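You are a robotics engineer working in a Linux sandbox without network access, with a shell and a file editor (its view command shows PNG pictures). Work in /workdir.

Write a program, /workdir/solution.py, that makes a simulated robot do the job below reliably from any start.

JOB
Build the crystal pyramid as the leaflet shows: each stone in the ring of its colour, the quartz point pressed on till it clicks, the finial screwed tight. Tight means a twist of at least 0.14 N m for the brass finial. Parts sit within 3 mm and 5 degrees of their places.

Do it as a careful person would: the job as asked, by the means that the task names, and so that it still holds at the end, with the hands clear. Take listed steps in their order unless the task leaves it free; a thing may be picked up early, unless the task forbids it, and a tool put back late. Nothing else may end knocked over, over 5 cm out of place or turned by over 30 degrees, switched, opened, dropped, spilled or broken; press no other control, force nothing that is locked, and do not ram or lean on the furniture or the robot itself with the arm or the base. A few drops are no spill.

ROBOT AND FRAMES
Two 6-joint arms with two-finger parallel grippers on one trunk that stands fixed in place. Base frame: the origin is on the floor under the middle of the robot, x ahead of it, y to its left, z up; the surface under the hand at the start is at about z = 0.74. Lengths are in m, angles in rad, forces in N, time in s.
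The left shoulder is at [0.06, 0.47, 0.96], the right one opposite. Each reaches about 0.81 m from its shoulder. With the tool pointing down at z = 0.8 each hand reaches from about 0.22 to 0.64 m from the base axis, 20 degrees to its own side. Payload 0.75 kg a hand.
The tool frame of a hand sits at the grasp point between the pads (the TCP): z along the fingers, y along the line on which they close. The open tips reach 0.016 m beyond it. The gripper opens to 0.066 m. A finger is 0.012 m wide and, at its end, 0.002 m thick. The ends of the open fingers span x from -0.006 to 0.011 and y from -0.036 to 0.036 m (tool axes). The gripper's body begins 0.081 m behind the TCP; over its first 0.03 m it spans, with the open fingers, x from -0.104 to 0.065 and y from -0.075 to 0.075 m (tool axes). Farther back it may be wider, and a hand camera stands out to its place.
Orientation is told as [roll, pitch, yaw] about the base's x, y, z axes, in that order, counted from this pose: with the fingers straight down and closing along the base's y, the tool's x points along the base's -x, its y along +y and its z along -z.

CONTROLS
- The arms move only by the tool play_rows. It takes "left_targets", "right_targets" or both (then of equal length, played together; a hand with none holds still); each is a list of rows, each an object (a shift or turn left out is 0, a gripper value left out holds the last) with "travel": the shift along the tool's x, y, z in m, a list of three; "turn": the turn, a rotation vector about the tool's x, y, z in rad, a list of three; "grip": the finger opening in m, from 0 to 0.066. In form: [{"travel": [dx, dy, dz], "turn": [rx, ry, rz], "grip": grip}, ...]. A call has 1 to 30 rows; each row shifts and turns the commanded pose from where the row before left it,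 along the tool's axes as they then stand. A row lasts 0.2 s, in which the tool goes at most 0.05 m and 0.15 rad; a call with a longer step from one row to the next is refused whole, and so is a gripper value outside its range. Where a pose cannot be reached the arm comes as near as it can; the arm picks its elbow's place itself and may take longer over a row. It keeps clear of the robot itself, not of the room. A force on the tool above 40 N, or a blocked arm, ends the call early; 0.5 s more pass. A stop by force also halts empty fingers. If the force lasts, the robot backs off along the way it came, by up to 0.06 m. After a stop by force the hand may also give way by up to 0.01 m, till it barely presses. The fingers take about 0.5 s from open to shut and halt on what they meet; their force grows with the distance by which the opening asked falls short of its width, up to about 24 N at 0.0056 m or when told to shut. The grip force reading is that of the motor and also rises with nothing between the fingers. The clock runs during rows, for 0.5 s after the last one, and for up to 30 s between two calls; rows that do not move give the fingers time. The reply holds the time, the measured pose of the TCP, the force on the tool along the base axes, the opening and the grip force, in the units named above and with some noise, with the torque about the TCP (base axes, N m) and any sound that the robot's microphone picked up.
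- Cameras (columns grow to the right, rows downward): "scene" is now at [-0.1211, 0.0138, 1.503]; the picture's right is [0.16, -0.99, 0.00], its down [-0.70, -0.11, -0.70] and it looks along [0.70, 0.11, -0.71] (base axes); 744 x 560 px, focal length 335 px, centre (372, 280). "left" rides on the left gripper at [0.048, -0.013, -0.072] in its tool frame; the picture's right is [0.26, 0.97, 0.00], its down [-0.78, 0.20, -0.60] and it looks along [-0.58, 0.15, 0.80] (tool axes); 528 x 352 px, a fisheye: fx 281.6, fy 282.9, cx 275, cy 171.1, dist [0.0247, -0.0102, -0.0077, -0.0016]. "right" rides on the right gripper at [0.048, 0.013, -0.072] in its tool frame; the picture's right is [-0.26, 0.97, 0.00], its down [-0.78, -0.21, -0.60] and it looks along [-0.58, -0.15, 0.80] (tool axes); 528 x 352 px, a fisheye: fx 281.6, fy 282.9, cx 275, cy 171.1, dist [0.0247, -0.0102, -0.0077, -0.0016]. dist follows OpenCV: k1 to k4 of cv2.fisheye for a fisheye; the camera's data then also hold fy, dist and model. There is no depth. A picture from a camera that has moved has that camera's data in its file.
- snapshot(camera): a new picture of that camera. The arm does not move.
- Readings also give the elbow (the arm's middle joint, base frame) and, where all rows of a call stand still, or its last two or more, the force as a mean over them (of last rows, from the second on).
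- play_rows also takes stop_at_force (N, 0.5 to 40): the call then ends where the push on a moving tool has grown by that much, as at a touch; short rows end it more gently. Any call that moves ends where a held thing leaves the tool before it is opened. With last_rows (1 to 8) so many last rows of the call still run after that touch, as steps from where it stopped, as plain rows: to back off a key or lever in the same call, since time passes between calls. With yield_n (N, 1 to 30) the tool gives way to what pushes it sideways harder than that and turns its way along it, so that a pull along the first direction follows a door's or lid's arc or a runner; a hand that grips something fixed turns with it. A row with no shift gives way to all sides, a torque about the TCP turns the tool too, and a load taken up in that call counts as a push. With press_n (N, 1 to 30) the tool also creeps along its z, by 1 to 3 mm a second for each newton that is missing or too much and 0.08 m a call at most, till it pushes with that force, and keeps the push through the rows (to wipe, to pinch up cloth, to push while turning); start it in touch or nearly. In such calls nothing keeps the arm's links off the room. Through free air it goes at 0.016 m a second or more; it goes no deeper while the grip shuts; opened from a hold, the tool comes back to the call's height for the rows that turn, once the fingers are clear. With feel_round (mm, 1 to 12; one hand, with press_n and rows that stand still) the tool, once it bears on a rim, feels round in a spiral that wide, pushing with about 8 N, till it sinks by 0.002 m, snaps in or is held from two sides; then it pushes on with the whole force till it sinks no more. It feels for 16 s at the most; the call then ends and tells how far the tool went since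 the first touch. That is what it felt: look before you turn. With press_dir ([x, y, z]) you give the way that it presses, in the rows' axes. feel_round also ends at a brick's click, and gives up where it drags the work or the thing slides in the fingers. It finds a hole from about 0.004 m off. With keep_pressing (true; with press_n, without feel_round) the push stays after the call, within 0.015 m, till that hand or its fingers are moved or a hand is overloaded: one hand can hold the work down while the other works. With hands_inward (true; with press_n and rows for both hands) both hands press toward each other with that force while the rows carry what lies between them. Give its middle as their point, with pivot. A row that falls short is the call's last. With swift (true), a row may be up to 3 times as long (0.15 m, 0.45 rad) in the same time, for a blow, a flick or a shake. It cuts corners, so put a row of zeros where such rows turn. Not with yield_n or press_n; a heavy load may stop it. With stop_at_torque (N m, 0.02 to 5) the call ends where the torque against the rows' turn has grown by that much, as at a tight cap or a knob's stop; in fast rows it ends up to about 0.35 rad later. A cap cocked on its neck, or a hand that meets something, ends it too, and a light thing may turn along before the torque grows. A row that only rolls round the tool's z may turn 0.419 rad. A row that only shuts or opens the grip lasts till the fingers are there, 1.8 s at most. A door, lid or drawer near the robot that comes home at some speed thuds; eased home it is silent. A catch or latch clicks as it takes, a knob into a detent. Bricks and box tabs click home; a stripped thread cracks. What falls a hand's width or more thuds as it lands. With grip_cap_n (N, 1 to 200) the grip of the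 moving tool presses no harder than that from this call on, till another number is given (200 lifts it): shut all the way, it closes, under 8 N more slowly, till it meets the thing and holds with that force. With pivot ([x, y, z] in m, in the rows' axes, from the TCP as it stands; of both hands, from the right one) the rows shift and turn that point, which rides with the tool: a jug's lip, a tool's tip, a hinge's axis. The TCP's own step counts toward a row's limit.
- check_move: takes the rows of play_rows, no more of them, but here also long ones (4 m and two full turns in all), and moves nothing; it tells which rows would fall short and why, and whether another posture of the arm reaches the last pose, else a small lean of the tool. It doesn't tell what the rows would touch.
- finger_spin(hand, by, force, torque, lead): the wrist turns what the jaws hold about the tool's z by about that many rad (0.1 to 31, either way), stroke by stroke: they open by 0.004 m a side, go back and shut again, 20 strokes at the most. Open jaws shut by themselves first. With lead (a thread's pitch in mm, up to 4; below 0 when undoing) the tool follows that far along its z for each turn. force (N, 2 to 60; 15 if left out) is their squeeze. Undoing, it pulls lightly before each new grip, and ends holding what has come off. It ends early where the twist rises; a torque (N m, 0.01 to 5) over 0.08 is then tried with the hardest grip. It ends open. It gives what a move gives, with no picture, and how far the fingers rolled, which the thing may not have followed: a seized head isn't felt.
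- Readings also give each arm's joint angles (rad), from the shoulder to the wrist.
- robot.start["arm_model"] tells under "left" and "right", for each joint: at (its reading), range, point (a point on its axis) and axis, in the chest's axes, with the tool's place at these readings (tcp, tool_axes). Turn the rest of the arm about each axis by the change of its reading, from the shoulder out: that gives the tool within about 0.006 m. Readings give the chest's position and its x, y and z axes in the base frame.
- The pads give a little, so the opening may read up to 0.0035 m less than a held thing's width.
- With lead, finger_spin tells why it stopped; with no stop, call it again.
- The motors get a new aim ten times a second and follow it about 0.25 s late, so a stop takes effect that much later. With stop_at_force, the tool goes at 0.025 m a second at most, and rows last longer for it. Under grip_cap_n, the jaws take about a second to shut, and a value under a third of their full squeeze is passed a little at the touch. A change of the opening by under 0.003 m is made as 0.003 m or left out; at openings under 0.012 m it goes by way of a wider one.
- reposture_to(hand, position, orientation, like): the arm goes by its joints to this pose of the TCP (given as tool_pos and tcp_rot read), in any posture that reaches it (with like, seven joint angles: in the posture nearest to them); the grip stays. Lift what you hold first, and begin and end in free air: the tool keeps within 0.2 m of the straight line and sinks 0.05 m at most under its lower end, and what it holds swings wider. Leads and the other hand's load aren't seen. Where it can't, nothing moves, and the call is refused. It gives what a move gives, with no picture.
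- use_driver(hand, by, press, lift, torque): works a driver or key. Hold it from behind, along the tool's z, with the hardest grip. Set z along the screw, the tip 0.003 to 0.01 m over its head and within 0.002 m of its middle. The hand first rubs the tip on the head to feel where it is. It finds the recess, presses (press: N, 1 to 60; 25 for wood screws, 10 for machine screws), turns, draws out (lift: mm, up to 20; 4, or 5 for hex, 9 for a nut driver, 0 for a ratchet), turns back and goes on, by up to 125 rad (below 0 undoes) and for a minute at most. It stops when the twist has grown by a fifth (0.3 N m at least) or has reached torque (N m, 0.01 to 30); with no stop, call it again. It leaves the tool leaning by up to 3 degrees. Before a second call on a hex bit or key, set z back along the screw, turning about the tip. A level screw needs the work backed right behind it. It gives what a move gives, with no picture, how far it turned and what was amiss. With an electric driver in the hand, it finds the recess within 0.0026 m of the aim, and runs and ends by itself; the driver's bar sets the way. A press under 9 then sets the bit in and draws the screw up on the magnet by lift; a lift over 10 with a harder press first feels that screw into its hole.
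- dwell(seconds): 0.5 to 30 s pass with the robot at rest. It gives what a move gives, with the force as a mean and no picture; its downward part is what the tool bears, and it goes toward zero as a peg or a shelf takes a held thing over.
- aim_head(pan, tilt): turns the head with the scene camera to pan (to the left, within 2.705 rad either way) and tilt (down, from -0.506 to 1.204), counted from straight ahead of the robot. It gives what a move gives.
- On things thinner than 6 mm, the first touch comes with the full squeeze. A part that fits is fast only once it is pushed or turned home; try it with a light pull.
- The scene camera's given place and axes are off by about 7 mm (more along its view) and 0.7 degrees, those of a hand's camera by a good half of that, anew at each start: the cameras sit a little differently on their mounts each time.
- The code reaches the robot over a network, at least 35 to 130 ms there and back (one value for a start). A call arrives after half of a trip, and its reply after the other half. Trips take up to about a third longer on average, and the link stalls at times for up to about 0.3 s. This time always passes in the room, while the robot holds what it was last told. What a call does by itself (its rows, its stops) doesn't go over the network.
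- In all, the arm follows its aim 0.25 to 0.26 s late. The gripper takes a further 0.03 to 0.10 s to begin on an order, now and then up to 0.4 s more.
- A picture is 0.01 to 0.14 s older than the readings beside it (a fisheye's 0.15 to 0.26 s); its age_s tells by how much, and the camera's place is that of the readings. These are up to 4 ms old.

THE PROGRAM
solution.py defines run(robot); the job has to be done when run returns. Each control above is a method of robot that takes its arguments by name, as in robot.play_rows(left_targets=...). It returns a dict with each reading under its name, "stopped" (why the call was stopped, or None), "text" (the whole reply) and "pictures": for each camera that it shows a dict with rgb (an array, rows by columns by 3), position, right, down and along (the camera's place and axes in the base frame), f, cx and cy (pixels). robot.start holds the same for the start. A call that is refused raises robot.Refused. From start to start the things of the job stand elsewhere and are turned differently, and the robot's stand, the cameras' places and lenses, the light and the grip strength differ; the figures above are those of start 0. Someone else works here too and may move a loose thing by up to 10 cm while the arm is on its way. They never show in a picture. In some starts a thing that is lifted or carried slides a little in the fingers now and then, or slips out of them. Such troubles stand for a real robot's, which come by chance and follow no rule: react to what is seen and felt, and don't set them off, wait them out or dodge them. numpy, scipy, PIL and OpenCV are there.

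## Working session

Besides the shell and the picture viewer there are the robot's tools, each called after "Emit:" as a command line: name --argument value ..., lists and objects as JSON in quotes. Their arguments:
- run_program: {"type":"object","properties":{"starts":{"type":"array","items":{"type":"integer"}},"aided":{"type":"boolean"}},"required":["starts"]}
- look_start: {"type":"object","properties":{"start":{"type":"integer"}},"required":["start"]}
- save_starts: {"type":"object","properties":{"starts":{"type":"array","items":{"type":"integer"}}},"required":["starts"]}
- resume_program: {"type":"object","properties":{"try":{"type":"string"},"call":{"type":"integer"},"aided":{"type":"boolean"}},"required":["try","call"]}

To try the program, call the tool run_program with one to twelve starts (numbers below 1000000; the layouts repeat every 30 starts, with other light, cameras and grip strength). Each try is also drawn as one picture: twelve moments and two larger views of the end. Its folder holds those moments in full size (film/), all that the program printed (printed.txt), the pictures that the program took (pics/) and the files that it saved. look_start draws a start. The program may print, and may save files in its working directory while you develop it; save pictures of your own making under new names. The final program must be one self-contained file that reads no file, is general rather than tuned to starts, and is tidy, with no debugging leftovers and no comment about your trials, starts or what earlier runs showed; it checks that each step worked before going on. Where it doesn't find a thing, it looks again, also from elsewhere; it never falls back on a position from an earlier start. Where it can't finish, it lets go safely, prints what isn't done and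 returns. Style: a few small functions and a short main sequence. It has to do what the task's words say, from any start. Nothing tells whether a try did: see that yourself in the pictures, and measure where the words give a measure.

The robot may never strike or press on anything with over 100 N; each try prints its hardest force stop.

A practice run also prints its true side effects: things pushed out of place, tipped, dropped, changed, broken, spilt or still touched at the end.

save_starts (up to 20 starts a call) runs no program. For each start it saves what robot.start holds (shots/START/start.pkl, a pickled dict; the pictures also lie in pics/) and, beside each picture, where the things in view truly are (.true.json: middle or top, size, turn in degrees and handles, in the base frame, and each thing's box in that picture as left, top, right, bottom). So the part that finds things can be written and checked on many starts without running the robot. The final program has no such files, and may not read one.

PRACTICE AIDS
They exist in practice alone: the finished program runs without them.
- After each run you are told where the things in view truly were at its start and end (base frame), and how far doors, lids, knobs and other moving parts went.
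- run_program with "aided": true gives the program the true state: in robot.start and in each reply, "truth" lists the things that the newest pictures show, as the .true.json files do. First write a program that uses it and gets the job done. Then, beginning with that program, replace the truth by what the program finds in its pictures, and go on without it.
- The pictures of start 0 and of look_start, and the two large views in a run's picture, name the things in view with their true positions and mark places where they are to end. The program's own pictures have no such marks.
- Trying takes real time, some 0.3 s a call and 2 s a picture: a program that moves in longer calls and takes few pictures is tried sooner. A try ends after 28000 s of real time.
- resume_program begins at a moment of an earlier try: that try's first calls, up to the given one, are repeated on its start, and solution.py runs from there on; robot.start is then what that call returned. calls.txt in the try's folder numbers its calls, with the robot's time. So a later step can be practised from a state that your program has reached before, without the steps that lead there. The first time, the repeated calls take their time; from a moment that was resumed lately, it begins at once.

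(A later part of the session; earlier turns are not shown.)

```bash
cd /workdir && cat src/j_moves.py
```

```text
# ---------------------------------------------------------------------------------------------- getting about and looking

def way_across(bench, arm, goal, opening):
    """The lowest poses that lead from over the hand to over a goal: straight, or else by a way farther from the table's end."""
    space, floor = Space(arm, bench.obstacles(arm.load), opening), TABLE + 0.06 * (norm(goal[:2, 3] - arm.pose[:2, 3]) > 0.06)
    tree, lowest = KDTree(space.points), carry(arm.hold, arm.load.shape.skin[::3]) if arm.load else PAD[None, :3, 3]

    def free(joints, least_room):
        pose = arm.pose_at(joints)
        points = carry(pose, lowest)
        return min(space.gaps(pose).min(), tree.query(points)[0].min(), points[:, 2].min() - floor) > 0.022 and arm.room(joints) > least_room

    for inward, level in itertools.product((0, 0.12), np.arange(0.78, 1.14, 0.015)):
        up, over = (raised(pose, max(level - pose[2, 3], 0)) for pose in (arm.pose, goal))
        aside = [frame((0, -inward * arm.side, 0)) @ pose for pose in (up, over) if inward]
        stops = [arm.joints_for(arm.within_reach(pose)) for pose in (up, *aside, over)]
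        least_room = min(arm.room(stops[0]), arm.room(stops[-1]), 0.006) - 0.002
        if all(free(joints, least_room) for start, end in zip(stops, stops[1:]) for joints in arm.arc(start, end)):
            return [up, *aside, over]
    raise Trouble('there is no free way')


def travel(bench, arm, goal, opening=None):
    """Goes up, across and down to a pose."""
    up, *across = way_across(bench, arm, goal, max(opening or 0, arm.opening))
    if up[2, 3] > arm.pose[2, 3]:
        arm.plumb(up)
    for pose in across:
        arm.sweep(arm.within_reach(pose), opening)
    if across[-1][2, 3] > goal[2, 3]:
        arm.plumb(raised(goal, max(arm.pose[2, 3] - goal[2, 3] - 0.004, 0)), 0.004)
        arm.plumb(goal)


def park(bench, arm):
    if norm(arm.pose[:3, 3] - arm.rest_pose()[:3, 3]) > 0.04:
        travel(bench, arm, arm.rest_pose())


def look_from(bench, arm, pose):
    park(bench, bench.other(arm))
    travel(bench, arm, pose, OPEN)
    return arm.picture()


def clear_views(bench, arm, target, heights):
    space = Space(arm, bench.obstacles(), OPEN)
    return [view for view in views_of(arm, target, heights) if min(space.gaps(view).min(), arm.room(arm.joints_for(view))) > 0.025]


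def look_around(bench):
    """Pictures of the whole table from both hands and from the head."""
    pictures = []
    for arm in bench.arms:
        for x, y in ((0.3, 0.36), (0.6, 0.38), (0.58, 0.1), (0.3, 0.1)):
            pictures += [look_from(bench, arm, view) for view in clear_views(bench, arm, np.array([x, y * arm.side, TABLE]), (1.0,))[:1]]
        park(bench, arm)
    return pictures + [bench.head_picture()]


def look_at(bench, thing, count):
    """Close pictures of a thing from several sides."""
    target = thing.skin.mean(0)
    for arm, height in itertools.product(bench.arms[::1 if target[1] > -0.05 else -1], (0.08, 0.12, 0.17, 0.22)):
        views = clear_views(bench, arm, target, (target[2] + height + (0.08 if thing.shape.blocks else 0),))
        if len(views) >= 3 * count:
            return [look_from(bench, arm, view) for view in most_unlike(arm, views[:8 * count], count)]
    return []


def lookout(bench, arm, part, pose):
    """The lowest pose behind a grasp at which the open hand is clear of the part and of all else."""
    space, back = Space(arm, bench.obstacles(), OPEN), pose[:3, 2] * (0.6, 0.6, 1) / pose[2, 2]
    rise = part.skin[:, 2].max() + 0.025 - (pose @ PAD)[2, 3]
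    while rise < 0.25 and min(space.gaps(frame(rise * back) @ pose).min(), arm.room(arm.joints_for(frame(rise * back) @ pose))) < 0.015:
        rise += 0.01
    return arm.within_reach(frame(rise * back) @ pose)


# ---------------------------------------------------------------------------------------------- taking and placing

STROKE, FIRM_TWIST, FULL_TWIST = 2.1, 0.17, 0.22


def pick(bench, arm, part, grasp):
    """Looks at a part from close by, and takes hold of it."""
    planned = part.pose @ grasp
    part.shunned.append(planned)
    picture = look_from(bench, arm, lookout(bench, arm, part, planned))
    if part.seated:
        bench.spot_plinth(picture)
        bench.check_seat(part, [picture])
    else:
        bench.spot(part, [picture])
        part.last_rest = part.pose
    if part.pose is None or norm(screw(inv(planned) @ part.pose @ grasp) * (1, 1, 1, 0.06, 0.06, 0.06)) > 0.012:
        raise Trouble(f'the {part.name} has moved')
    goal = part.pose @ grasp
    arm.glide(raised(goal, arm.pose[2, 3] - goal[2, 3]), part.width + SPARE_TO_TAKE)
    arm.plumb(raised(goal, part.skin[:, 2].max() + 0.012 - (goal @ PAD)[2, 3]), 0.006)
    for gap in (0.005, 0, 0):
        if arm.pose[2, 3] - goal[2, 3] > gap + 0.001 and arm.touch(raised(goal, gap), 12 if gap else 8):
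            break
    if arm.pose[2, 3] - goal[2, 3] > 0.005:
        raise Trouble(f'the fingers do not get down to the {part.name}')
    arm.grip(0)
    if not -0.0055 < arm.opening - part.width < 0.003:
        arm.grip(max(arm.opening, part.width) + SPARE_TO_LEAVE)
        raise Trouble(f'the {part.name} is not in the fingers')
    off = screw(inv(arm.pose @ PAD) @ goal @ PAD) * (1, 0, 1, 0, 1, 0)
    arm.load, arm.heard = part, ''
    arm.hold = arm.first_hold = PAD @ frame(off[:3], off[3:]) @ inv(grasp @ PAD)


def lift(bench, plan, part):
    pick(bench, plan.arm, part, plan.grasp)
    plan.arm.plumb(raised(plan.arm.pose, 0.02), 0.004)


def check_load(bench, arm, picture):
    """Sees how the held part sits in the fingers: as it was taken, or slid down and swivelled between them."""
    part, pads, own = arm.load, arm.pose @ PAD, picture.mount is arm.mount
    others, snug = bench.things(part) + ([] if own else [arm]), [0.001, 0.0003, 0.0015, 0.006, 0.04, 0.01] if own else [0.003] * 3 + [0.06] * 3
    as_taken = fit([picture], part.shape, arm.pose @ arm.first_hold, snug, others, (12, 8, 6, 4, 3, 2, 2), inv(arm.first_hold) @ PAD)
    drops = (0, 0.008, -0.008, 0.018, 0.03)[:5 if part.shape in RACKED else 2]
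    slides = list(itertools.product(drops, (0, 0.15, -0.15, 0.3, -0.3, 0.55, -0.55)))[:1 if as_taken[1] > 0.72 else None]
    starts = [pads @ pitched(swivel) @ inv(pads) @ raised(part.pose, -drop) for drop, swivel in slides]
    best = challenge(as_taken, 6, [picture], part.shape, starts, np.hypot(snug, [0.004, 0, 0.006, 0, 0.12, 0]), others, pads)
    if best[1] > 0.4:
        part.pose, arm.hold = best[0], inv(arm.pose) @ best[0]
        arm.first_hold = arm.first_hold if best is as_taken else arm.hold


def let_go(bench, arm):
    """Opens the fingers and withdraws to where the camera sees the part."""
    part, arm.load = arm.load, None
    arm.grip(arm.opening + 0.0014 + SPARE_TO_LEAVE)
    view = lookout(bench, arm, part, arm.pose)
    arm.plumb(raised(arm.pose, view[2, 3] - arm.pose[2, 3]), 0.01)
    arm.glide(view, OPEN)


def set_down(bench, arm, goal):
    """Rests the held part on the table."""
    part = arm.load
    travel(bench, arm, raised(goal, 0.025) @ inv(arm.hold))
    check_load(bench, arm, arm.picture())
    arm.plumb(raised(goal, 0.008) @ inv(arm.hold), 0.005)
    arm.touch(raised(goal, -0.004) @ inv(arm.hold), 6)
    part.pose = part.last_rest = frame((part.pose - goal)[:3, 3] * (1, 1, 0)) @ goal
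    let_go(bench, arm)
    bench.spot(part, [arm.picture()])


def clear_way(planner, plan, route):
    parts, reserved = planner.in_the_way(plan, route)
    for part in parts:
        ferry(planner.bench, part, reserved)


def ferry(bench, part, reserved=()):
    """Moves a part to a handier place on the table; unless it is making way itself, others make way for it."""
    planner = Planner(bench, part, np.inf if reserved else TOLL, reserved)
    plan = planner.ferrying()
    if plan is NO_PLAN:
        raise Trouble(f'the {part.name} cannot be reached')
    if not reserved:
        clear_way(planner, plan, [plan.goal])
    lift(bench, plan, part)
    set_down(bench, plan.arm, plan.goal)


def put_aside(bench, arm):
    """Frees a hand of what it holds."""
    if arm.load and (arm.load is bench.plinth or arm.load.seated):
        let_go(bench, arm)
    elif arm.load:
        park(bench, bench.other(arm))
        plan = Planner(bench, arm.load).resting({arm: [(0, inv(arm.hold), inv(arm.hold))]})
        set_down(bench, arm, arm.load.last_rest if plan is NO_PLAN else plan.goal)


def post_watcher(bench, arm):
    """Brings the other hand's camera to where it sees the plinth and this hand's load, and gives that arm."""
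    watcher, holder = bench.other(arm), KDTree(carry(arm.pose, HAND.skin)[:, :2])
    for view in clear_views(bench, watcher, carry(bench.plinth.pose, np.array([0, 0, 0.05])), (0.92, 0.96)):
        if holder.query(carry(view, HAND.skin)[:, :2])[0].min() > 0.07:
            travel(bench, watcher, view, OPEN)
            return watcher
    raise Trouble('there is no place to watch from')


def aim(bench, arm, watcher, place):
    """Looks at the held part and its mate, and gives the tool pose at which the part is home."""
    part, picture = arm.load, watcher.picture()
    plinth = bench.spot_plinth(picture)
    check_load(bench, arm, picture)
    goal = plinth @ place
    if part.shape is FINIAL:
        goal[:3, 3] = bench.finial_seat(plinth, [picture])[:3, 3]
    home = goal @ inv(arm.hold)
    if norm(goal[:2, 3] - part.pose[:2, 3]) > 0.025 or arm.slack(home) < 0.03:
        raise Trouble(f'the place of the {part.name} is out of reach')
    if Space(arm, bench.obstacles(part), part.width).gaps(home).min() < 0:
        raise Trouble(f'the {part.name} sits askew in the fingers')
    return home


def lower(arm, home):
    """Lowers the held part till it rests; a rub on the way is not taken for the bottom. A stone would wedge if it were pressed."""
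    depth, is_stone = arm.load.depth, arm.load.shape in STONE.values()
    if not arm.touch(raised(home, depth + 0.002)):
        arm.touch(raised(home, 0.001 if is_stone else -0.005))
    height = arm.pose[2, 3] - home[2, 3]
    if 0.003 < height < depth - 0.003 and arm.load.shape is not FINIAL and not is_stone:
        arm.touch(raised(arm.pose, -height - 0.005), 12)


def has_entered(bench, arm, watcher, seat):
    """Tells whether all of the held part is well into its mate."""
    part = arm.load
    if watcher is not arm or part.shape in RACKED:
        check_load(bench, arm, watcher.picture())
    return (part.skin - carry(seat, part.shape.skin))[:, 2].max() < (0.0085 if part.shape is FINIAL else min(0.6 * part.depth, 0.009))


def check_landing(bench, arm):
    """Sees how a round part sits in the fingers while it stands on the rim of its mate, which tells its distance too."""
    part, picture = arm.load, arm.picture()
    drop = (bench.spot_plinth(picture) @ part.seat)[2, 3] + part.depth - part.pose[2, 3]
    if abs(drop) < 0.003:
        spread = [0.0015, 0.0015, 0.0002, 0.02, 0.02, 0.01]
        pose, quality, _ = fit([picture], part.shape, raised(part.pose, drop), spread, bench.things(part), (12, 8, 6, 4, 3, 2, 2))
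        if quality > 0.4:
            arm.hold = arm.first_hold = inv(arm.pose) @ pose


def insert(bench, arm, goal):
    """Puts the held part into or onto its mate, and gives the arm that watches it.

    After some misses it feels for the hole; a stone would tip over from that, and is aimed a little nearer or farther instead.
    """
    part, place = arm.load, inv(bench.plinth.pose) @ goal
    part.shunned.append(goal @ inv(arm.hold))
    if part.shape is FINIAL:
        place = place @ yawed(STROKE - arm.side * arm.joints_for(goal @ inv(arm.hold))[5])
    hover, is_stone = part.depth + (0.04 if part.seat[2, 3] < 0.02 else 0.024), part.shape in STONE.values()
    travel(bench, arm, raised(bench.plinth.pose @ place, hover) @ inv(arm.hold))
    watcher = post_watcher(bench, arm) if part.shape is TIE else arm
    for misses, nudge in enumerate((0, 0, 0.0012, 0.0012, -0.0012, 0.002)):
        for gap in (0.013, 0.006):
            home = aim(bench, arm, watcher, place)
            home[:2, 3] += is_stone * nudge * unit(home[:2, 0])
            arm.plumb(raised(home, part.depth + gap), 0.004)
        seat = home @ arm.hold
        lower(arm, home)
        part.seated = has_entered(bench, arm, watcher, seat)
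        if misses >= 2 and not (part.seated or is_stone or part.shape is TIE):
            arm.feel()
            part.seated = has_entered(bench, arm, watcher, seat)
        if part.seated:
            return watcher
        if part.order > 4:
            check_landing(bench, arm)
        arm.plumb(raised(arm.pose, seat[2, 3] + hover - part.pose[2, 3]), 0.005)
    raise Trouble(f'the {part.name} does not go home')


def click_home(arm):
    """Presses the quartz point down, and tells whether it clicked."""
    for force, wobble in ((26, 0), (30, 0.004), (32, 0.007)):
        if 'snap' not in arm.heard:
            arm.push(force, wobble)
    arm.grip(arm.load.width + SPARE_TO_LEAVE)
    return 'snap' in arm.heard


def wring(arm):
    """Twists on in small steps till the torque reads well above what is asked for. Tells whether it got firm."""
    torques = [0, 0, 0]
    while np.mean(torques[-3:]) < FULL_TWIST and len(torques) < 20:
        arm.roll(arm.side * arm.sent[5] - 0.04)
        torques.append(arm.reply[arm.name + '_torque'][2])
    return np.mean(torques[-3:]) > FIRM_TWIST


def screw_tight(bench, arm):
    """Screws the finial on stroke by stroke, and tells whether it came down on the frame and withstood a firm twist."""
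    part, gap, snug = arm.load, 0.005, False
    for _ in range(20):
        resisted = wring(arm) if snug else 'torque' in (arm.roll(-STROKE, stop_at_torque=FIRM_TWIST) or '')
        arm.grip(part.width + SPARE_TO_TAKE)
        picture = arm.picture()
        seat = bench.finial_seat(bench.spot_plinth(picture), [picture])
        pose = bench.near_seat(part, raised(seat, gap), [picture], 0.0001)
        if pose is None:
            return False
        gap = pose[2, 3] - seat[2, 3]
        if snug and resisted:
            return True
        snug = resisted and gap < 0.002
        arm.plumb(raised(arm.pose, 0.008), 0.004)
        arm.roll(STROKE)
        arm.plumb(pointing(heading(-arm.pose[:, 0]), 0, pose[:3, 3] + (0, 0, part.pinch[2] + PAD[2, 3])), 0.003)
        arm.grip(0)
    return False
```

```bash
cd /workdir && cat src/h_bench.py src/c_kit.py
```

```text
# ---------------------------------------------------------------------------------------------- the bench

LOW, HIGH = np.array([0.15, -0.6]), np.array([0.82, 0.68])
OWN_BODY = np.concatenate([block_points(0.1, 0.16, -0.6, 0.6, 0.1)[::3] + (0, 0, TABLE)]
                          + [ring(0.075, 24) + (0.06, 0.47 * side, z) for side in (1, -1) for z in np.arange(0.86, 1.05, 0.02)])


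def best_first(pairs):
    return sorted(pairs, key=lambda pair: -pair[0])


def cheapest_first(pairs):
    return sorted(pairs, key=lambda pair: pair[0])


def upright(pose):
    return yawed(heading(pose[:, 0]), (*pose[:2, 3], TABLE))


def rested(part, pose):
    """The pose, made quite upright or level if the part nearly stands on the table, or a peg nearly lies on it or on the plinth."""
    middle = carry(pose, np.array([0, 0, part.height / 2]))
    for level in (TABLE, TABLE + 0.026):
        if part.shape in RACKED and abs(pose[2, 2]) < 0.1 and abs(middle[2] - part.width / 2 - level) < 0.004:
            return frame((*middle[:2], level)) @ part.lying([heading(-pose[:, 2])])[0]
    return upright(pose) if pose[2, 2] > 0.98 and abs(pose[2, 3] - TABLE) < 0.003 else pose


def longest_run(values):
    """The first and last index of the stretch with the greatest sum."""
    sums = np.cumsum(values)
    last = (sums - np.minimum.accumulate(sums)).argmax()
    return np.array([sums[:last + 1].argmin(), last])


class Bench:
    """What is known of the table and of the things on it."""

    def __init__(self, robot):
        self.robot, self.arms = robot, [Arm(robot, 'left'), Arm(robot, 'right')]
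        self.plinth = Part('plinth', PLINTH, (0, 81.6, 24), 22, order=4, aims=RIM_AIMS)
        self.rack, self.parts = Part('rack', RACK, order=1), kit()
        self.roof = self.parts[-2]
        self.clutter, self.mat, self.head_error, self.berth = OWN_BODY, None, np.eye(4), np.zeros(2)
        self.sightings, self.plinth_poses = [], []

    def other(self, arm):
        return self.arms[arm is self.arms[0]]

    def things(self, *but):
        return [thing for thing in (self.plinth, self.rack, *self.parts) if thing.pose is not None and thing not in but]

    def loose(self, *but):
        return [part for part in self.things(self.plinth, self.rack, *but) if not part.seated]

    def exposed(self):
        """The seated parts that no later one shuts in."""
        return [part for k, part in enumerate(self.parts) if part.seated
                and not any(later.seated and later.shape is LIDS.get(part.shape, PYRAMID) for later in self.parts[k + 1:])]

    def obstacles(self, *but):
        return [self.clutter] + [thing.skin for thing in self.things(*but)]

    def known(self, *but):
        return np.concatenate([np.zeros((0, 3))] + self.obstacles(*but)[1:])

    def put(self, thing, pose):
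        """Notes where a thing is; what is seated on the plinth goes with it."""
        thing.pose = upright(pose) if thing is self.plinth else pose
        for part in self.parts:
            if part.seated and all(part is not arm.load for arm in self.arms):
                part.pose = self.plinth.pose @ part.seat

    def head_picture(self):
        data = self.robot.snapshot(camera='scene')['pictures']['scene']
        axes = Rotation.from_matrix(np.array([data['right'], data['down'], data['along']]).T)
        picture = Picture(data, self.head_error @ frame(data['position'], axes.as_rotvec()))
        picture.classify(mat_colour([picture]))
        return picture

    def map_table(self, pictures):
        """Finds the mat, and takes whatever hides the wood beside or behind it as a heap to keep clear of."""
        survey = Survey(pictures, LOW, HIGH, self.known())
        mat, wood, places = survey.layer(0, ('mat',)), survey.layer(0, ('wood',)), survey.grid
        middle = (np.abs(places - (0.44, 0.05)) < (0.1, 0.33))[..., ::-1]
        (x0, x1), (y0, y1) = (longest_run((mat * middle[..., k:k + 1]).sum(1 - k) @ (1, -0.6)) * survey.CELL + LOW[k] for k in (0, 1))
        self.mat = np.array([(x0, y0), (x1, y0), (x1, y1), (x0, y1)])
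        outside = (places[..., 0] > x0 + 0.05) & ((places < (x0, y0)) | (places > (x1, y1))).any(2)
        hidden = cv2.morphologyEx((outside & (wood @ (1, -0.2) < 0)).astype('u1'), cv2.MORPH_OPEN, np.ones((5, 5)))
        depth = cv2.distanceTransform(cv2.morphologyEx(hidden, cv2.MORPH_CLOSE, np.ones((15, 15))), cv2.DIST_L2, 3) * survey.CELL
        heap = np.dstack([places, TABLE + np.minimum(3 * depth, 0.2)])[::4, ::4]
        self.clutter = np.r_[OWN_BODY, heap[(depth[::4, ::4] > 0) & (depth[::4, ::4] < 0.1)]]
        self.arms[0].left_bound = max(y1 + 0.27, 0.6)

    def weigh(self, thing, pictures, guess, loose=False, shape=None):
        """Fits a resting thing to some pictures, starting from a guess. Gives the weight of the evidence and the pose."""
        shape, others, points = shape or thing.shape, self.things(thing), carry(guess, thing.shape.skin)
        lean = 0.25 if loose else 0.04 if thing.shape in RACKED else 0.002
        spread, foot = [0.01, 0.01, 0.008 if loose else 0.001, lean, lean, 0.1], frame((*points[:, :2].mean(0), points[:, 2].min()))
        radii = (12, 8, 6, 4, 3, 2, 2)[len(pictures) > 3:]
        pose, quality, _ = fit(pictures, shape, guess, spread, others, radii, inv(guess) @ foot)
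        return quality * colour_match(pictures, shape, pose, others), pose

    def search(self, thing, pictures, stances, about=None, level=0.0, shape=None):
        """Searches the table, or the part of it about a pose, for a thing. Gives pairs of evidence and pose, the best first."""
        low, high = (LOW, HIGH) if about is None else (about[:2, 3] - 0.15, about[:2, 3] + 0.15)
        known = self.known(thing, self.plinth, self.rack) if level else self.known(thing)
        likely, found = list(Survey(pictures, low, high, known).search(shape or thing.shape, stances, 4, level)), []
        for score, rough in likely:
            if score >= 0.6 * likely[0][0]:
                evidence, pose = self.weigh(thing, pictures, rough, level > 0, shape)
                found.append((evidence * min(score / 0.4, 1), pose))
        return best_first(found)

    def spot(self, thing, pictures):
        """Brings a resting thing's pose up to date from close pictures; it may have been moved some way."""
        evidence, pose = self.weigh(thing, pictures, thing.pose)
        if evidence < 0.45:
            stances = [frame((*-thing.pose[:2, 3], -TABLE)) @ thing.pose] if thing.order > 4 else thing.stances
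            evidence, pose = best_first([(1.2 * evidence, pose)] + self.search(thing, pictures, stances, thing.pose))[0]
        if evidence < 0.3:
            raise Trouble(f'the {thing.name} is not where it was')
        self.put(thing, pose)

    def spot_plinth(self, picture):
        """The plinth's pose as a close picture shows it, which takes up what is left of the arm's error there."""
        others = self.things(self.plinth) + [arm for arm in self.arms if arm.mount is not picture.mount]
        for _ in range(2):
            pose, quality, _ = fit([picture], PLINTH, self.plinth.pose, [0.003, 0.003, 0.001, 0.004, 0.004, 0.02], others, (14, 10, 6, 4, 3, 2, 2))
            if quality > 0.55:
                self.put(self.plinth, pose)
                return pose
            self.spot(self.plinth, [picture])
        raise Trouble('the plinth does not show clearly')

    def near_seat(self, part, seat, pictures, play=0.0012):
        """Fits a part near a seat; it may rock in a hole of the plinth or be wedged in its mouth. Gives its pose, or None."""
        others, spread = self.things(part), [play, play, 0.001 if part.fast else 0.004] + [20 * play] * 2 + [0.04]
        hole = frame((0, 0, 0.018 - part.seat[2, 3]))
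        fits = [fit(pictures, part.shape, seat, spread, others, radii + (8, 6, 4, 3, 2, 2), hole) for radii in ((), (18, 12))]
        best, mouth = max(fits, key=lambda result: result[1]), seat @ frame((0, 0, part.depth))
        if best[1] < 0.75 and mouth[2, 3] < TABLE + 0.028:
            wedged = [mouth @ frame(turn=lean * axis) @ frame((0, 0, -sunk)) for lean, sunk in ((0.12, 0.007), (0.3, 0.005)) for axis in ring(1, 8)]
            best = challenge(best, 10 + 2 * len(pictures), pictures, part.shape, wedged, [play, play, 0.002, 0.08, 0.08, 0.01], others, mouth)
        pose, quality, _ = best
        return pose if quality > 0.42 and quality + colour_match(pictures, part.shape, pose, others) > 0.95 else None

    def finial_seat(self, plinth, pictures):
        """The finial's seat on the pyramid frame, which can sway and twist on its posts."""
        roof = self.near_seat(self.roof, plinth @ self.roof.seat, pictures)
        return (plinth if roof is None else roof @ inv(self.roof.seat)) @ self.parts[-1].seat

    def check_seat(self, part, pictures):
        """Notes whether some pictures show a part seated, and fitted. A tight finial is where the frame under it is."""
        seat = self.plinth.pose @ part.seat
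        if part.shape is FINIAL and part.fast:
            pose, gauge = self.finial_seat(self.plinth.pose, pictures), carry(inv(part.seat) @ self.roof.seat, PYRAMID.skin)
        else:
            pose, gauge = self.near_seat(part, seat, pictures), part.shape.skin
        if pose is None and part.fast and part.shape in FASTENED:
            pose = seat
        if pose is None and part.fitted and colour_match(pictures, part.shape, seat, self.things(part)) > 0.35:
            pose = seat
        part.pose, part.seated, part.fitted = pose, False, False
        if pose is not None:
            astray = carry(pose, gauge) - carry(seat, gauge)
            straight = norm(astray, axis=1).max() < 0.003
            part.seated = straight or part.shape in FASTENED or (astray[:, 2].max() < 0.003 and part.shape not in STONE.values())
            part.fitted = straight and part.fast


class Floor:
    """How far each place on the table is from some obstacles and from a line round the mat and the strip left of it."""
    CELL = 0.003

    def __init__(self, mat, clouds):
        self.free = np.zeros(((HIGH - LOW) / self.CELL).astype(int), 'u1')
        corners = np.array(self.cells(mat + [(0, 0), (0, 0), (0, 0.09), (0, 0.09)]))[::-1].T.astype('i4')
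        cv2.polylines(cv2.fillConvexPoly(self.free, corners, 1), [corners], True, 1, int(0.04 / self.CELL))
        self.free[self.cells(np.concatenate(clouds))] = 0
        self.gaps = cv2.distanceTransform(self.free, cv2.DIST_L2, 3) * self.CELL

    def cells(self, points):
        cells = np.clip(np.round((points[..., :2] - LOW) / self.CELL).astype(int), 0, np.array(self.free.shape) - 1)
        return cells[..., 0], cells[..., 1]

    def room(self, places, points):
        """For each place, the least gap of some points set about it."""
        return self.gaps[self.cells(places[:, None, :2] + points[:, :2])].min(1)


# ---------------------------------------------------------------------------------------------- the kit

STONES = ('blue', 'pink', 'purple', 'green')
POCKETS, INNER, CORNERS = fourfold(60, 0, 26), fourfold(40, 40, 26), fourfold(72, 72, 26)
CENTRE = np.array([0, 0, 26.0])
HOLE_DEPTH, POCKET_DEPTH = 16, 9.5
RACK_SLOTS = [(0, 0, 6)] + [(0, 40 * k + 40, 6) for k in range(4)] + [(-44, 40 * k + 20, 6) for k in range(4)]


def post(length):
    return [(0, 6), (length, 6), (length, 3.5), (length + 8, 3.5), (length + 13, 1.5)]


def square_frame(places, bar_height, bar_radius, more=()):
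    """Four eyes joined by bars."""
    eyes = [solid for place in places for solid in lathe('copper', [(0, 7.6), (12, 7.6)], place)]
    ends = [np.array([x, y, bar_height]) for x, y, _ in places]
    bars = [('copper', a + 7 * unit(b - a), b - 7 * unit(b - a), bar_radius, bar_radius) for a, b in zip(ends, np.roll(ends, 1, 0))]
    return Shape(eyes + bars + list(more), [circle(np.array([x, y, 12]), 4.9, 14) for x, y, _ in places])


def tube(colour, height, radius):
    wall = ring(max(0.7 * radius, 8.3), int(radius / 2))
    return Shape(lathe(colour, [(0, radius), (height, radius)]), [circle(np.array([0, 0, height]), 6.6, 16)],
                 [(colour, place + (0, 0, level)) for level in range(4, height, 8) for place in wall])


PLINTH = Shape(
    marks=[polygon(fourfold(92, 92, 26))] + [circle(place, 6.55, 16) for place in [CENTRE, *INNER, *CORNERS]]
    + [circle(place, radius) for place in POCKETS for radius in (11.2, 15.2)],
    spots=[('walnut', place) for x, y in ((84, 84), (84, 55), (84, -55), (84, 20), (84, -20), (32, 0)) for place in fourfold(x, y, 26)]
    + [(colour, place + 13.2 * out) for colour, place in zip(STONES, POCKETS) for out in ring(1, 6)],
    slab=(-92, 92, -92, 92, 26))
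RACK = Shape(marks=[polygon([(-62, -24, 18), (22, -24, 18), (22, 190, 18), (-62, 190, 18)])], slab=(-62, 22, -24, 190, 18))
FULL_RACK = Shape([solid for slot, top in zip(RACK_SLOTS, [66] + [106] * 4 + [56] * 4)
                   for solid in lathe('brass' if top == 66 else 'copper', [(18, 6), (top, 6)], slot)],
                  [RACK.marks / MM], slab=(-62, 22, -24, 190, 18))
SPINDLE = Shape(lathe('brass', [(0, 6), (60, 6)]))
DISC, COIL = tube('black', 10, 24.9), tube('copper', 24, 9.4)
QUARTZ = Shape(lathe('brass', [(0, 9.5), (12, 9.5)]) + lathe('white', [(12, 9), (33.4, 9), (46.3, 0.3)]))
TALL_POST, SHORT_POST = Shape(lathe('copper', post(100))), Shape(lathe('copper', post(50)))
RACKED = (SPINDLE, TALL_POST, SHORT_POST)
STONE = {colour: Shape(lathe(colour, [(0, 8.6), (6, 9.8)] + dome(21.4, 9.8))) for colour in STONES}
TIE = square_frame(CORNERS, 6, 2.7)
PYRAMID = square_frame(INNER, 8, 2, [('copper', a, b, 3, 3) for a, b in zip(fourfold(34, 34, 8), fourfold(5, 5, 58))]
                       + lathe('copper', [(53, 9), (65, 9)]) + lathe('brass', [(65, 2.9), (76, 2.9)]))
FINIAL = Shape(lathe('brass', [(0, 7.9), (3, 10.8), (7, 13.1), (11, 13.8), (15, 13.7), (19, 12.5), (23, 9.8), (27.5, 0.5)]))
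FASTENED = (QUARTZ, FINIAL)
# What shuts each part in; for the others it is the pyramid frame.
LIDS = {SPINDLE: DISC, DISC: COIL, COIL: QUARTZ, SHORT_POST: TIE, PYRAMID: FINIAL}

PAD = frame((0.0018, 0, 0.012))
TILTS = np.radians([-90, -45, -30, -20, -10, 0, 10, 20, 30, 40, 52, 90])
PLAIN_AIMS = [pointing(0, tilt) for tilt in TILTS]
ACROSS_AIMS = [pointing(0, tilt) @ frame((0, 0, -0.003)) for tilt in (-np.pi / 2, np.pi / 2)]
SHORT_AIMS = PLAIN_AIMS + [raised(aim, rise) for aim in ACROSS_AIMS for rise in (-0.02, 0.012)]
PEG_AIMS = SHORT_AIMS + [raised(aim, 0.017) for aim in PLAIN_AIMS[2:-1]]
LONG_AIMS = PEG_AIMS + [raised(aim, rise) for aim in ACROSS_AIMS for rise in (0.035, 0.056)]
RIM_AIMS = [pointing(azimuth, tilt) for azimuth in (0, np.pi) for tilt in TILTS[1:-1]]
# The tie frame only stays level when it is gripped across a corner, with one finger wedged between two bars.
CORNER_AIMS = [frame(turn=(-lean, lean, 0)) @ pointing(azimuth, tilt)
               for azimuth in (-np.pi / 4, 3 * np.pi / 4) for lean in (0.07, 0.13) for tilt in (0, -0.2, 0.2)]


class Part:
    """A thing of the job: how it can be gripped, where on the plinth it belongs, and where it is.

    In millimetres: pinch is the point between the pads, width what they grip, seat the place on the plinth,
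    and depth the way from where the part meets its mate to its seat. It looks the same after 1 / order of a turn.
    It is seated once it rests on its mate, and fitted once it also stands straight and is fast.
    """

    def __init__(self, name, shape, pinch=(0, 0, 0), width=0, seat=(0, 0, 0), depth=0, order=24, aims=PLAIN_AIMS):
        self.name, self.shape, self.order = name, shape, order
        self.pinch, self.width, self.seat, self.depth = np.array(pinch) * MM, width * MM, frame(np.array(seat) * MM), depth * MM
        self.grips = [frame(self.pinch) @ aim @ inv(PAD) for aim in aims]
        self.stances = turns(1) if order > 4 else turns(48) if shape.blocks else turns(24, np.pi / 2)
        self.height = shape.skin[:, 2].max()
        self.pose, self.last_rest, self.shunned = None, None, []
        self.seated, self.fitted, self.fast = False, False, shape not in FASTENED

    @property
    def skin(self):
        return carry(self.pose, self.shape.skin)

    def lying(self, azimuths):
        """The stances of a round part on its side, with its foot towards each azimuth."""
        on_side = pitched(-np.pi / 2, (self.height / 2, 0, self.shape.solids[:, 6:].max()))
        return [yawed(azimuth) @ on_side for azimuth in azimuths if self.order > 4 and self.shape is not DISC]


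def kit():
    """The parts in the leaflet's order."""
    foot, sunk = 26 - HOLE_DEPTH, np.array([0, 0, HOLE_DEPTH])
    return [Part('spindle', SPINDLE, (0, 0, 30), 12, CENTRE - sunk, HOLE_DEPTH, aims=PEG_AIMS),
            Part('disc', DISC, (0, 0, 7), 50, CENTRE, foot + 34),
            Part('coil', COIL, (0, 0, 13), 18.8, (0, 0, 36), foot + 24),
            Part('quartz point', QUARTZ, (0, 0, 18), 19, (0, 0, 61.5), 8.5),
            *(Part('tall post', TALL_POST, (0, 0, 36), 12, hole - sunk, HOLE_DEPTH, aims=LONG_AIMS) for hole in INNER),
            *(Part(colour + ' stone', STONE[colour], (0, 0, 20), 19.6, pocket - (0, 0, POCKET_DEPTH), POCKET_DEPTH)
              for colour, pocket in zip(STONES, POCKETS)),
            *(Part('short post', SHORT_POST, (0, 0, 32), 12, hole - sunk, HOLE_DEPTH, aims=SHORT_AIMS) for hole in CORNERS),
            Part('tie frame', TIE, (71, 71, 5.5), 18.8, (0, 0, foot + 50), 13, order=4, aims=CORNER_AIMS),
            Part('pyramid frame', PYRAMID, (0, 0, 61), 18, (0, 0, foot + 100), 13, order=4),
            Part('finial', FINIAL, (-1.8, 0, 13), 27.4, (0, 0, foot + 166.2), 10)]
```

```bash
cd /workdir && cat src/f_arm.py src/i_plan.py
```

```text
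# ---------------------------------------------------------------------------------------------- the arms

ELBOW_OFFSET, UPPER_ARM, FOREARM, WRIST, REACH = 0.0595, 0.3001, 0.3001, 0.1998, 0.6025
JOINT_LOW, JOINT_HIGH = np.array([-2.5, -1.7, 0.3, -2.9, 0.2, -3.0]), np.array([2.5, 1.215, 3.0, 2.9, 2.15, 3.0])
JOINT_PLAY = np.array([0.002, 0.0115, 0.005, 0.0014, 0.0025, 0.0014])
JOINT_STIFFNESS = np.array([120, 220, 180, 50, 130, 10])
DECK_FRONT, DECK_TOP = 0.18, 0.845
OPEN = 0.066


def shoulder(side):
    return np.array([0.06, 0.47 * side, 0.96])


def forward(joints, side):
    return (yawed(-side * joints[0], shoulder(side)) @ pitched(joints[1]) @ pitched(joints[2], (ELBOW_OFFSET, 0, UPPER_ARM))
            @ yawed(-side * joints[3], (0, 0, FOREARM)) @ pitched(joints[4]) @ yawed(-side * joints[5]) @ frame((0, 0, WRIST)))


def inverse(pose, side):
    """The elbow-up joint angles for a tool pose; out of reach, the elbow comes out straight."""
    wrist = pose[:3, 3] - WRIST * pose[:3, 2] - shoulder(side)
    upper, crook = np.hypot(ELBOW_OFFSET, UPPER_ARM), np.arctan2(ELBOW_OFFSET, UPPER_ARM)
    bend = np.arccos(np.clip((wrist @ wrist - upper ** 2 - FOREARM ** 2) / (2 * upper * FOREARM), -1, 1))
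    lift = np.arctan2(norm(wrist[:2]), wrist[2]) - np.arctan2(FOREARM * np.sin(bend), upper + FOREARM * np.cos(bend))
    hand = (yawed(heading(wrist)) @ pitched(lift + bend))[:3, :3].T @ pose[:3, :3]
    return np.array([-side * heading(wrist), lift - crook, bend + crook, -side * heading(hand[:, 2]),
                     np.arccos(np.clip(hand[2, 2], -1, 1)), -side * np.arctan2(hand[2, 1], -hand[2, 0])])


class Arm:
    """One arm: its readings, its calibration, what it holds and its basic moves."""
    shape = HAND

    def __init__(self, robot, name):
        self.robot, self.name, self.side = robot, name, 1 if name == 'left' else -1
        self.offsets, self.base, self.tool = np.zeros(6), np.eye(4), np.eye(4)
        self.mount, self.lens, self.mat, self.left_bound = MOUNTS[self.side], MOUNTS[self.side], None, 0.62
        self.load, self.hold, self.first_hold, self.heard = None, None, None, ''
        self.note(robot.start)
        self.sent, self.taut, self.adrift = self.joints, np.zeros(6), True

    def note(self, reply):
        read = frame(reply[self.name + '_tool_pos'], Rotation.from_euler('xyz', reply[self.name + '_tcp_rot']).as_rotvec())
        self.joints, self.opening, self.reply = inverse(read @ DOWN, self.side), reply[self.name + '_width'], reply
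        self.heard += str(reply.get('heard') or '')
        if self.load:
            self.load.pose = self.pose @ self.hold

    @property
    def pose(self):
        return self.pose_at(self.joints)

    def pose_at(self, joints):
        return self.base @ forward(joints + self.offsets, self.side) @ self.tool

    def joints_for(self, pose):
        return inverse(inv(self.base) @ pose @ inv(self.tool), self.side) - self.offsets

    def room(self, joints):
        """The hand's gap to the robot's deck, as the controller reckons it, and to the furniture at the table's left end."""
        read = carry(forward(joints, self.side), HAND.skin)
        deck = np.maximum(read[:, 0] - DECK_FRONT, read[:, 2] - DECK_TOP).min()
        return min(deck, self.left_bound - carry(self.pose_at(joints), HAND.skin)[:, 1].max())

    def slack(self, pose):
        """How far the arm would be from its limits at a pose, in radians; below zero it is out of reach."""
        joints = self.joints_for(pose)
        slack = min((joints - JOINT_LOW).min(), (JOINT_HIGH - joints).min(), joints[2] + self.offsets[2] - JOINT_LOW[2])
        return slack if slack < 0 else min(slack, 18 * self.room(joints))

    def within_reach(self, pose):
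        """The pose, drawn in towards the shoulder as far as need be."""
        wrist = carry(inv(self.base) @ pose, np.array([0, 0, -WRIST])) - shoulder(self.side)
        excess = norm(wrist[:2]) - max(REACH ** 2 - wrist[2] ** 2, 0) ** 0.5
        return frame(-max(excess, 0) * unit(wrist * (1, 1, 0))) @ pose

    def bearing(self, place):
        return heading(place[:2] - shoulder(self.side)[:2])

    def rest_pose(self):
        place = np.array([0.28, 0.47 * self.side, 1.05])
        return pointing(self.bearing(place), 0, place)

    def rows(self, path):
        poses = [forward(joints, self.side) for joints in [self.sent, *path]]
        for before, after in zip(poses, poses[1:]):
            step = screw(inv(before) @ after)
            count = int(max(norm(step[:3]) / 0.048, norm(step[3:]) / 0.145)) + 1
            for k in range(count):
                travel = frame(turn=-step[3:] * k / count)[:3, :3] @ step[:3] / count
                yield {'travel': travel.tolist(), 'turn': (step[3:] / count).tolist()}

    def play(self, path, grip=None, **options):
        """Sends the arm through a list of joint angles, a row each. Gives the reason if it was stopped."""
        rows, stopped = list(self.rows(path)), None
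        if grip is not None:
            rows[0]['grip'] = float(np.clip(grip, 0, OPEN))
        while rows and not stopped:
            self.note(self.robot.play_rows(**{self.name + '_targets': rows[:30]}, **options))
            rows, stopped = rows[30:], self.reply['stopped'] or next((key for key in self.reply if 'out of reach' in key), None)
        self.sent, self.adrift = self.joints if stopped else path[-1], self.adrift or bool(stopped)
        if self.load and self.opening < 0.4 * self.load.width:
            lost, self.load = self.load, None
            lost.pose, lost.seated = None, False
            raise Trouble(f'the {lost.name} has slipped out of the fingers')
        return stopped

    def steer(self, path, grip=None, **options):
        """Follows a list of tool poses from where the arm is, taking up each joint's play where it turns back.

        Tells whether it met something; that is a trouble unless the options ask to stop at a force.
        """
        commands, last, command = [], self.joints, self.sent
        for goal in (self.joints_for(self.within_reach(pose)) for pose in path):
            taut = np.clip(self.taut + (goal - last) / 0.002, -1, 1)
            command = command + goal - last + (taut - self.taut) * JOINT_PLAY
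            commands.append(command)
            self.taut, last = taut, goal
        stopped = self.play(commands, grip, **options)
        if stopped and not options:
            raise Trouble(stopped)
        return bool(stopped)

    def glide(self, goal, grip=None):
        self.steer(between(self.pose, goal, 0.012), grip)

    def plumb(self, goal, step=0.02, **options):
        """Goes straight down or up to a pose, slowing towards the end; what is amiss sideways is put right at once."""
        height = self.pose[2, 3] - goal[2, 3]
        count = int(1.5 * abs(height) / step) + 1
        return self.steer([raised(goal, height * (1 - np.sin(np.pi / 2 * (k + 1) / count))) for k in range(count)], **options)

    def touch(self, goal, force=8):
        """Goes gently down towards a pose, and tells whether it met something on the way."""
        return self.plumb(goal, 0.004, stop_at_force=force)

    def feel(self):
        """Feels round for a hole under the held part."""
        self.play([self.sent], press_n=8, press_dir=(-self.pose[2, :3]).tolist(), feel_round=4)
        self.reposture(self.joints)

    def push(self, force, wobble):
        """Pushes straight down while circling a little. The soft arm has to be aimed slantwise for that, the way it gives."""
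        slopes = np.array([(self.pose_at(self.joints + 1e-6 * joint) - self.pose)[:3, 3] for joint in np.eye(6)])
        gives, start = unit(1e12 * slopes.T @ (slopes[:, 2] / JOINT_STIFFNESS)), self.pose_at(self.sent)
        shifts = np.r_[np.zeros((14, 3)), ring(wobble, 14), np.zeros((2, 3))] if wobble else np.zeros((18, 3))
        self.play([self.joints_for(frame(shift) @ start) for shift in shifts],
                  press_n=float(min(force * gives[2], 30)), press_dir=(-gives @ self.pose[:3, :3]).tolist())
        self.reposture(self.joints)

    def roll(self, wrist, **options):
        """Turns the last joint alone to an angle, counted anticlockwise from above. Gives the reason if it was stopped."""
        turn = wrist * self.side - self.sent[5]
        return self.play(np.linspace(self.sent, self.sent + (0, 0, 0, 0, 0, turn), int(abs(turn) / 0.143) + 2)[1:], **options)

    def grip(self, opening):
        self.play([self.sent], opening)

    def arc(self, start, end):
        """Joint angles on the way between two sets of them, with no sag under the straight line."""
        first, last = forward(start, self.side), forward(end, self.side)
        count = int(max(norm(last[:3, 3] - first[:3, 3]) / 0.028, np.abs(end - start).max() / 0.09)) + 2
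        for share in (1 - np.cos(np.pi * np.arange(1, count + 1) / count)) / 2:
            pose = forward(start + share * (end - start), self.side)
            lifted = inverse(raised(pose, max(first[2, 3] + share * (last[2, 3] - first[2, 3]) - pose[2, 3], 0)), self.side)
            yield lifted if lifted[2] > JOINT_LOW[2] else start + share * (end - start)

    def sweep(self, goal, grip=None):
        """Moves by the joints to a pose in free air."""
        if self.slack(goal) < -0.03:
            raise Trouble('a pose is out of reach')
        end = self.joints_for(goal)
        if self.adrift:
            self.reposture(self.joints)
        self.taut = np.clip(self.taut + (end - self.sent) / 0.01, -1, 1)
        stopped = self.play(list(self.arc(self.sent, end)), grip)
        if stopped:
            raise Trouble(stopped)

    def reposture(self, joints):
        """Goes to some joint angles as an absolute aim, after which the commanded pose is known again."""
        pose = forward(joints, self.side)
        self.note(self.robot.reposture_to(hand=self.name, position=pose[:3, 3].tolist(), like=np.insert(joints, 2, 0).tolist(),
                                          orientation=Rotation.from_matrix((pose @ DOWN)[:3, :3]).as_euler('xyz').tolist()))
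        self.sent, self.adrift = joints, False

    def picture(self):
        picture = Picture(self.robot.snapshot(camera=self.name)['pictures'][self.name], self.pose @ self.lens, self.mount, self.opening)
        picture.joints = self.joints
        if self.mat is not None:
            picture.classify(self.mat)
        return picture


# ---------------------------------------------------------------------------------------------- planning

SPARE_TO_TAKE, SPARE_TO_LEAVE, LEAST_GAP, TOLL = 0.012, 0.008, 0.0015, 4
Plan = collections.namedtuple('Plan', 'cost arm grasp goal')
NO_PLAN = Plan(np.inf, None, None, None)


class Space:
    """The obstacles about a hand with some opening; those with a finite toll can be cleared away."""

    def __init__(self, arm, clouds, opening, tolls=np.inf):
        self.arm, self.points, self.blocks, self.tolls = arm, np.concatenate(clouds), hand_blocks(opening, arm.side), tolls
        self.owners = np.repeat(np.arange(len(clouds)), [len(cloud) for cloud in clouds])

    def gaps(self, pose):
        """The gap between the hand and each obstacle, the table last, up to 0.03."""
        local, gaps = carry(inv(pose), self.points), np.full(self.owners[-1] + 2, 0.03)
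        near = (np.abs(local - (-0.02, 0, -0.12)) < (0.12, 0.11, 0.17)).all(1)
        np.minimum.at(gaps, self.owners[near], gaps_to_blocks(self.blocks, local[near]))
        gaps[-1] = min(carry(pose, HAND_EDGES)[:, 2].min() - TABLE, 0.03)
        return gaps

    def gaps_on_the_way(self, pose):
        return np.minimum(self.gaps(pose), self.gaps(raised(pose, 0.025)))

    def strain(self, pose, rise):
        """How awkward it is to come down to a pose from some height: tight, tilted or at the end of the reach."""
        if abs(pose[2, 1]) > 0.35 or pose[2, 2] > -0.5:
            return np.inf
        slack = self.arm.slack(pose)
        if min(slack, self.arm.slack(raised(pose, rise))) < 0.03:
            return np.inf
        gaps, stretch = self.gaps_on_the_way(pose), norm(pose[:3, 3] - WRIST * pose[:3, 2] - shoulder(self.arm.side))
        tight = np.where(gaps < LEAST_GAP, self.tolls, 0.006 / np.maximum(gaps, LEAST_GAP) - 0.2).sum()
        return tight + 0.2 / slack + 20 * max(stretch - 0.52, 0) + 6 * (1 + pose[2, 2])


class Planner:
    """Plans grips and places for one part. Loose parts in the way cost a toll; reserved points are kept clear of."""

    def __init__(self, bench, part, toll=np.inf, reserved=()):
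        self.bench, self.part, self.toll = bench, part, toll
        self.reserved = [points[points[:, 2] < TABLE + part.height + 0.02] for points in reserved]
        self.loose, self.obstacles = bench.loose(part), bench.obstacles(part)
        self.tolls = np.array([np.inf, *(toll if thing in self.loose else np.inf for thing in bench.things(part)), np.inf])

    def space(self, arm, spare):
        return Space(arm, self.obstacles, self.part.width + spare, self.tolls)

    def shunning(self, pose):
        """The extra strain of tool poses like those with which the part has given trouble."""
        return sum(2 * np.exp(-norm(screw(inv(old) @ pose) * (10, 10, 10, 2, 2, 2)) ** 2) for old in self.part.shunned)

    def grips(self, arm):
        """The grips in which the hand's body clears the part, with the extra strain of holding it off its pinch point."""
        part, body = self.part, hand_blocks(0, arm.side)[4:]
        return [(40 * abs((grip @ PAD)[2, 3] - part.pinch[2]), grip) for grip in part.grips
                if gaps_to_blocks(body, carry(inv(grip), part.shape.skin)).min() > 0.004]

    def grasps(self, arm):
        """For each grip, its easiest turn where the part is: the strain, the grip and the tool pose in the part's frame."""
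        part, space, found = self.part, self.space(arm, SPARE_TO_TAKE), []
        for extra, grip in self.grips(arm):
            options = [turn @ grip for turn in turns(part.order)]
            strains = [space.strain(part.pose @ grasp, 0.04) + self.shunning(part.pose @ grasp) for grasp in options]
            found += [(min(strains) + extra, grip, options[int(np.argmin(strains))])] if min(strains) < np.inf else []
        return found

    def best(self, arm, options, goal, facing=None):
        """The easiest of the grasps with which the part can also be brought to a goal; the camera likes to face a place."""
        space, best = self.space(arm, SPARE_TO_LEAVE), NO_PLAN
        for cost, grip, grasp in cheapest_first(options):
            for turn in turns(self.part.order) if cost < best.cost else []:
                tool = goal @ turn @ grip
                total = cost + space.strain(tool, self.part.depth + 0.04) + self.shunning(tool)
                if facing is not None:
                    total += 0.4 + 4 * (facing - tool[:3, 3])[:2] @ tool[:2, 0]
                if total < best.cost:
                    best = Plan(total, arm, grasp, tool @ inv(grasp))
        return best

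    def seating(self, ideal=False):
        """The easiest way to seat the part, taking it where it is or at an ideal place. The finial is held straight, to be spun."""
        plinth, least_upright, plans = self.bench.plinth.pose, 0.999 if self.part.shape is FINIAL else 0.8, []
        for arm in self.bench.arms:
            options = [(extra, grip, grip) for extra, grip in self.grips(arm)] if ideal else self.grasps(arm)
            options = [option for option in options if -option[1][2, 2] > least_upright]
            plans.append(self.best(arm, options, plinth @ self.part.seat, plinth[:3, 3]))
        return cheapest_first(plans)[0]

    def free_spots(self, arm, stances):
        """A few resting poses with room about them, within reach of an arm and handy for the left one."""
        bench, part, places = self.bench, self.part, slab_points(0.22, 0.66, -0.4, 0.56, TABLE, 0.012)
        floor, bare = (Floor(bench.mat, bench.obstacles(part, *gone) + self.reserved) for gone in ([], self.loose))
        moved, spots, chosen = norm((places - part.pose[:3, 3])[:, :2], axis=1), [], []
        for stance in stances:
            pinches = places[:, None] + [carry(stance @ turn, part.pinch) for turn in turns(4)]
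            left, own = (norm((pinches - shoulder(side))[..., :2], axis=2).min(1) for side in (1, arm.side))
            drawbacks = [left - 0.48, 8 * (left - 0.55), own - 0.55, 0.32 - left, 0.27 - places[:, 0], 0.04 - moved]
            costs = 2 * moved + 20 * np.maximum(drawbacks, 0).sum(0)
            points = carry(stance, part.shape.skin[::len(part.shape.skin) // 60 + 1])
            room, bare_room = floor.room(places, points), bare.room(places, points)
            totals = costs + np.where(room > 0.016, 0.04 / room.clip(0.016, 0.05), self.toll + 0.04 / bare_room.clip(0.016, 0.05))
            spots += [(totals[k], frame(places[k]) @ stance) for k in np.flatnonzero((bare_room > 0.016) & (totals < np.inf))]
        for cost, spot in cheapest_first(spots)[:400]:
            if all(norm(spot[:2] - other[:2]) > 0.04 for _, other in chosen):
                chosen.append((cost, spot))
        return chosen[:6]

    def resting(self, options):
        """The easiest way to stand the part somewhere handy with one of each arm's grasps; failing that, to lay it down."""
        part, plans = self.part, [NO_PLAN]
        for stances in (turns(1 if part.order > 4 else 4, np.pi / 2), part.lying([self.bench.arms[0].bearing(part.pose[:3, 3])])):
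            for arm, own in options.items():
                for cost, spot in self.free_spots(arm, stances) if own else []:
                    plan = self.best(arm, own, spot)
                    plans.append(plan._replace(cost=plan.cost + cost))
            if cheapest_first(plans)[0].arm:
                break
        return cheapest_first(plans)[0]

    def ferrying(self):
        return self.resting({arm: self.grasps(arm) for arm in self.bench.arms})

    def routes(self):
        """Ways to slide the plinth into easy reach of the left arm, best first, as the poses passed."""
        floor, routes = Floor(self.bench.mat, self.bench.obstacles(self.part, *self.loose)), []
        start, yaw, edge = self.part.pose[:3, 3], heading(self.part.pose[:, 0]), PLINTH.marks[:96:2, :3]
        ends, loose = slab_points(0.28, 0.54, -0.05, 0.4, TABLE, 0.01), [part.skin[::5] for part in self.loose]
        reaches = norm((ends - shoulder(1))[:, :2], axis=1)
        drawbacks = 4 * np.maximum(reaches - 0.43, 0) + 5 * np.maximum(0.34 - ends[:, 0], 0)
        for end_yaw in (yaw, np.round(yaw / (np.pi / 2)) * np.pi / 2):
            rooms = floor.room(ends, carry(yawed(end_yaw), edge))
            for k, share in itertools.product(np.flatnonzero((np.abs(reaches - 0.44) < 0.05) & (rooms > 0.016)), (0.5, 0.75, 1)):
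                via = start + (ends[k] - start) * (share, 1 - share, 0)
                places = np.r_[np.linspace(start, via, 8), np.linspace(via, ends[k], 8)[1:]]
                route = [yawed(np.interp(n, (1, 8), (yaw, end_yaw)), place) for n, place in enumerate(places)]
                gaps = floor.gaps[floor.cells(np.array([carry(pose, edge) for pose in route]))].min(1)
                if gaps.min() >= min(gaps[0] - 0.001, 0.012):
                    back = inv(route[3:])[:, :2]
                    blocking = sum(np.abs(back[..., :3] @ points.T + back[..., 3:]).max(1).min() < 0.11 for points in loose)
                    cost = norm(np.diff(places, axis=0), axis=1).sum() + 0.1 * blocking + 0.1 * abs(end_yaw - yaw)
                    routes.append((cost + drawbacks[k] + 0.003 / rooms[k], route))
        return [route for _, route in cheapest_first(routes)]

    def sliding(self, arm):
        """The best route for the plinth along which a grip on its rim lasts, as the goal of a plan."""
        space = self.space(arm, SPARE_TO_LEAVE)
        for route in self.routes()[:60]:
            plans = [NO_PLAN]
            for grasp in (turn @ grip for turn in turns(4) for grip in self.part.grips):
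                if all(arm.slack(pose @ grasp) > 0.15 for pose in route):
                    cost = np.mean([space.strain(pose @ grasp, 0.04) for pose in route[::2]]) + self.shunning(route[0] @ grasp)
                    plans.append(Plan(cost, arm, grasp, route))
            if cheapest_first(plans)[0].arm:
                return cheapest_first(plans)[0]
        return NO_PLAN

    def in_the_way(self, plan, route):
        """The loose parts that hinder a plan on which the part passes some poses, and the points that must stay clear."""
        tools = [pose @ plan.grasp for pose in (self.part.pose, *route)]
        passed = np.concatenate([carry(pose, self.part.shape.skin) for pose in route])
        space, tree = Space(plan.arm, [self.bench.clutter] + [part.skin for part in self.loose], self.part.width + SPARE_TO_TAKE), KDTree(passed[:, :2])
        gaps = np.min([space.gaps_on_the_way(tool) for tool in tools], 0)[1:]
        parts = [part for part, gap in zip(self.loose, gaps) if gap < LEAST_GAP or tree.query(part.skin[:, :2])[0].min() < 0.014]
        return parts, [passed] + [carry(tool, HAND.skin) for tool in tools]
```

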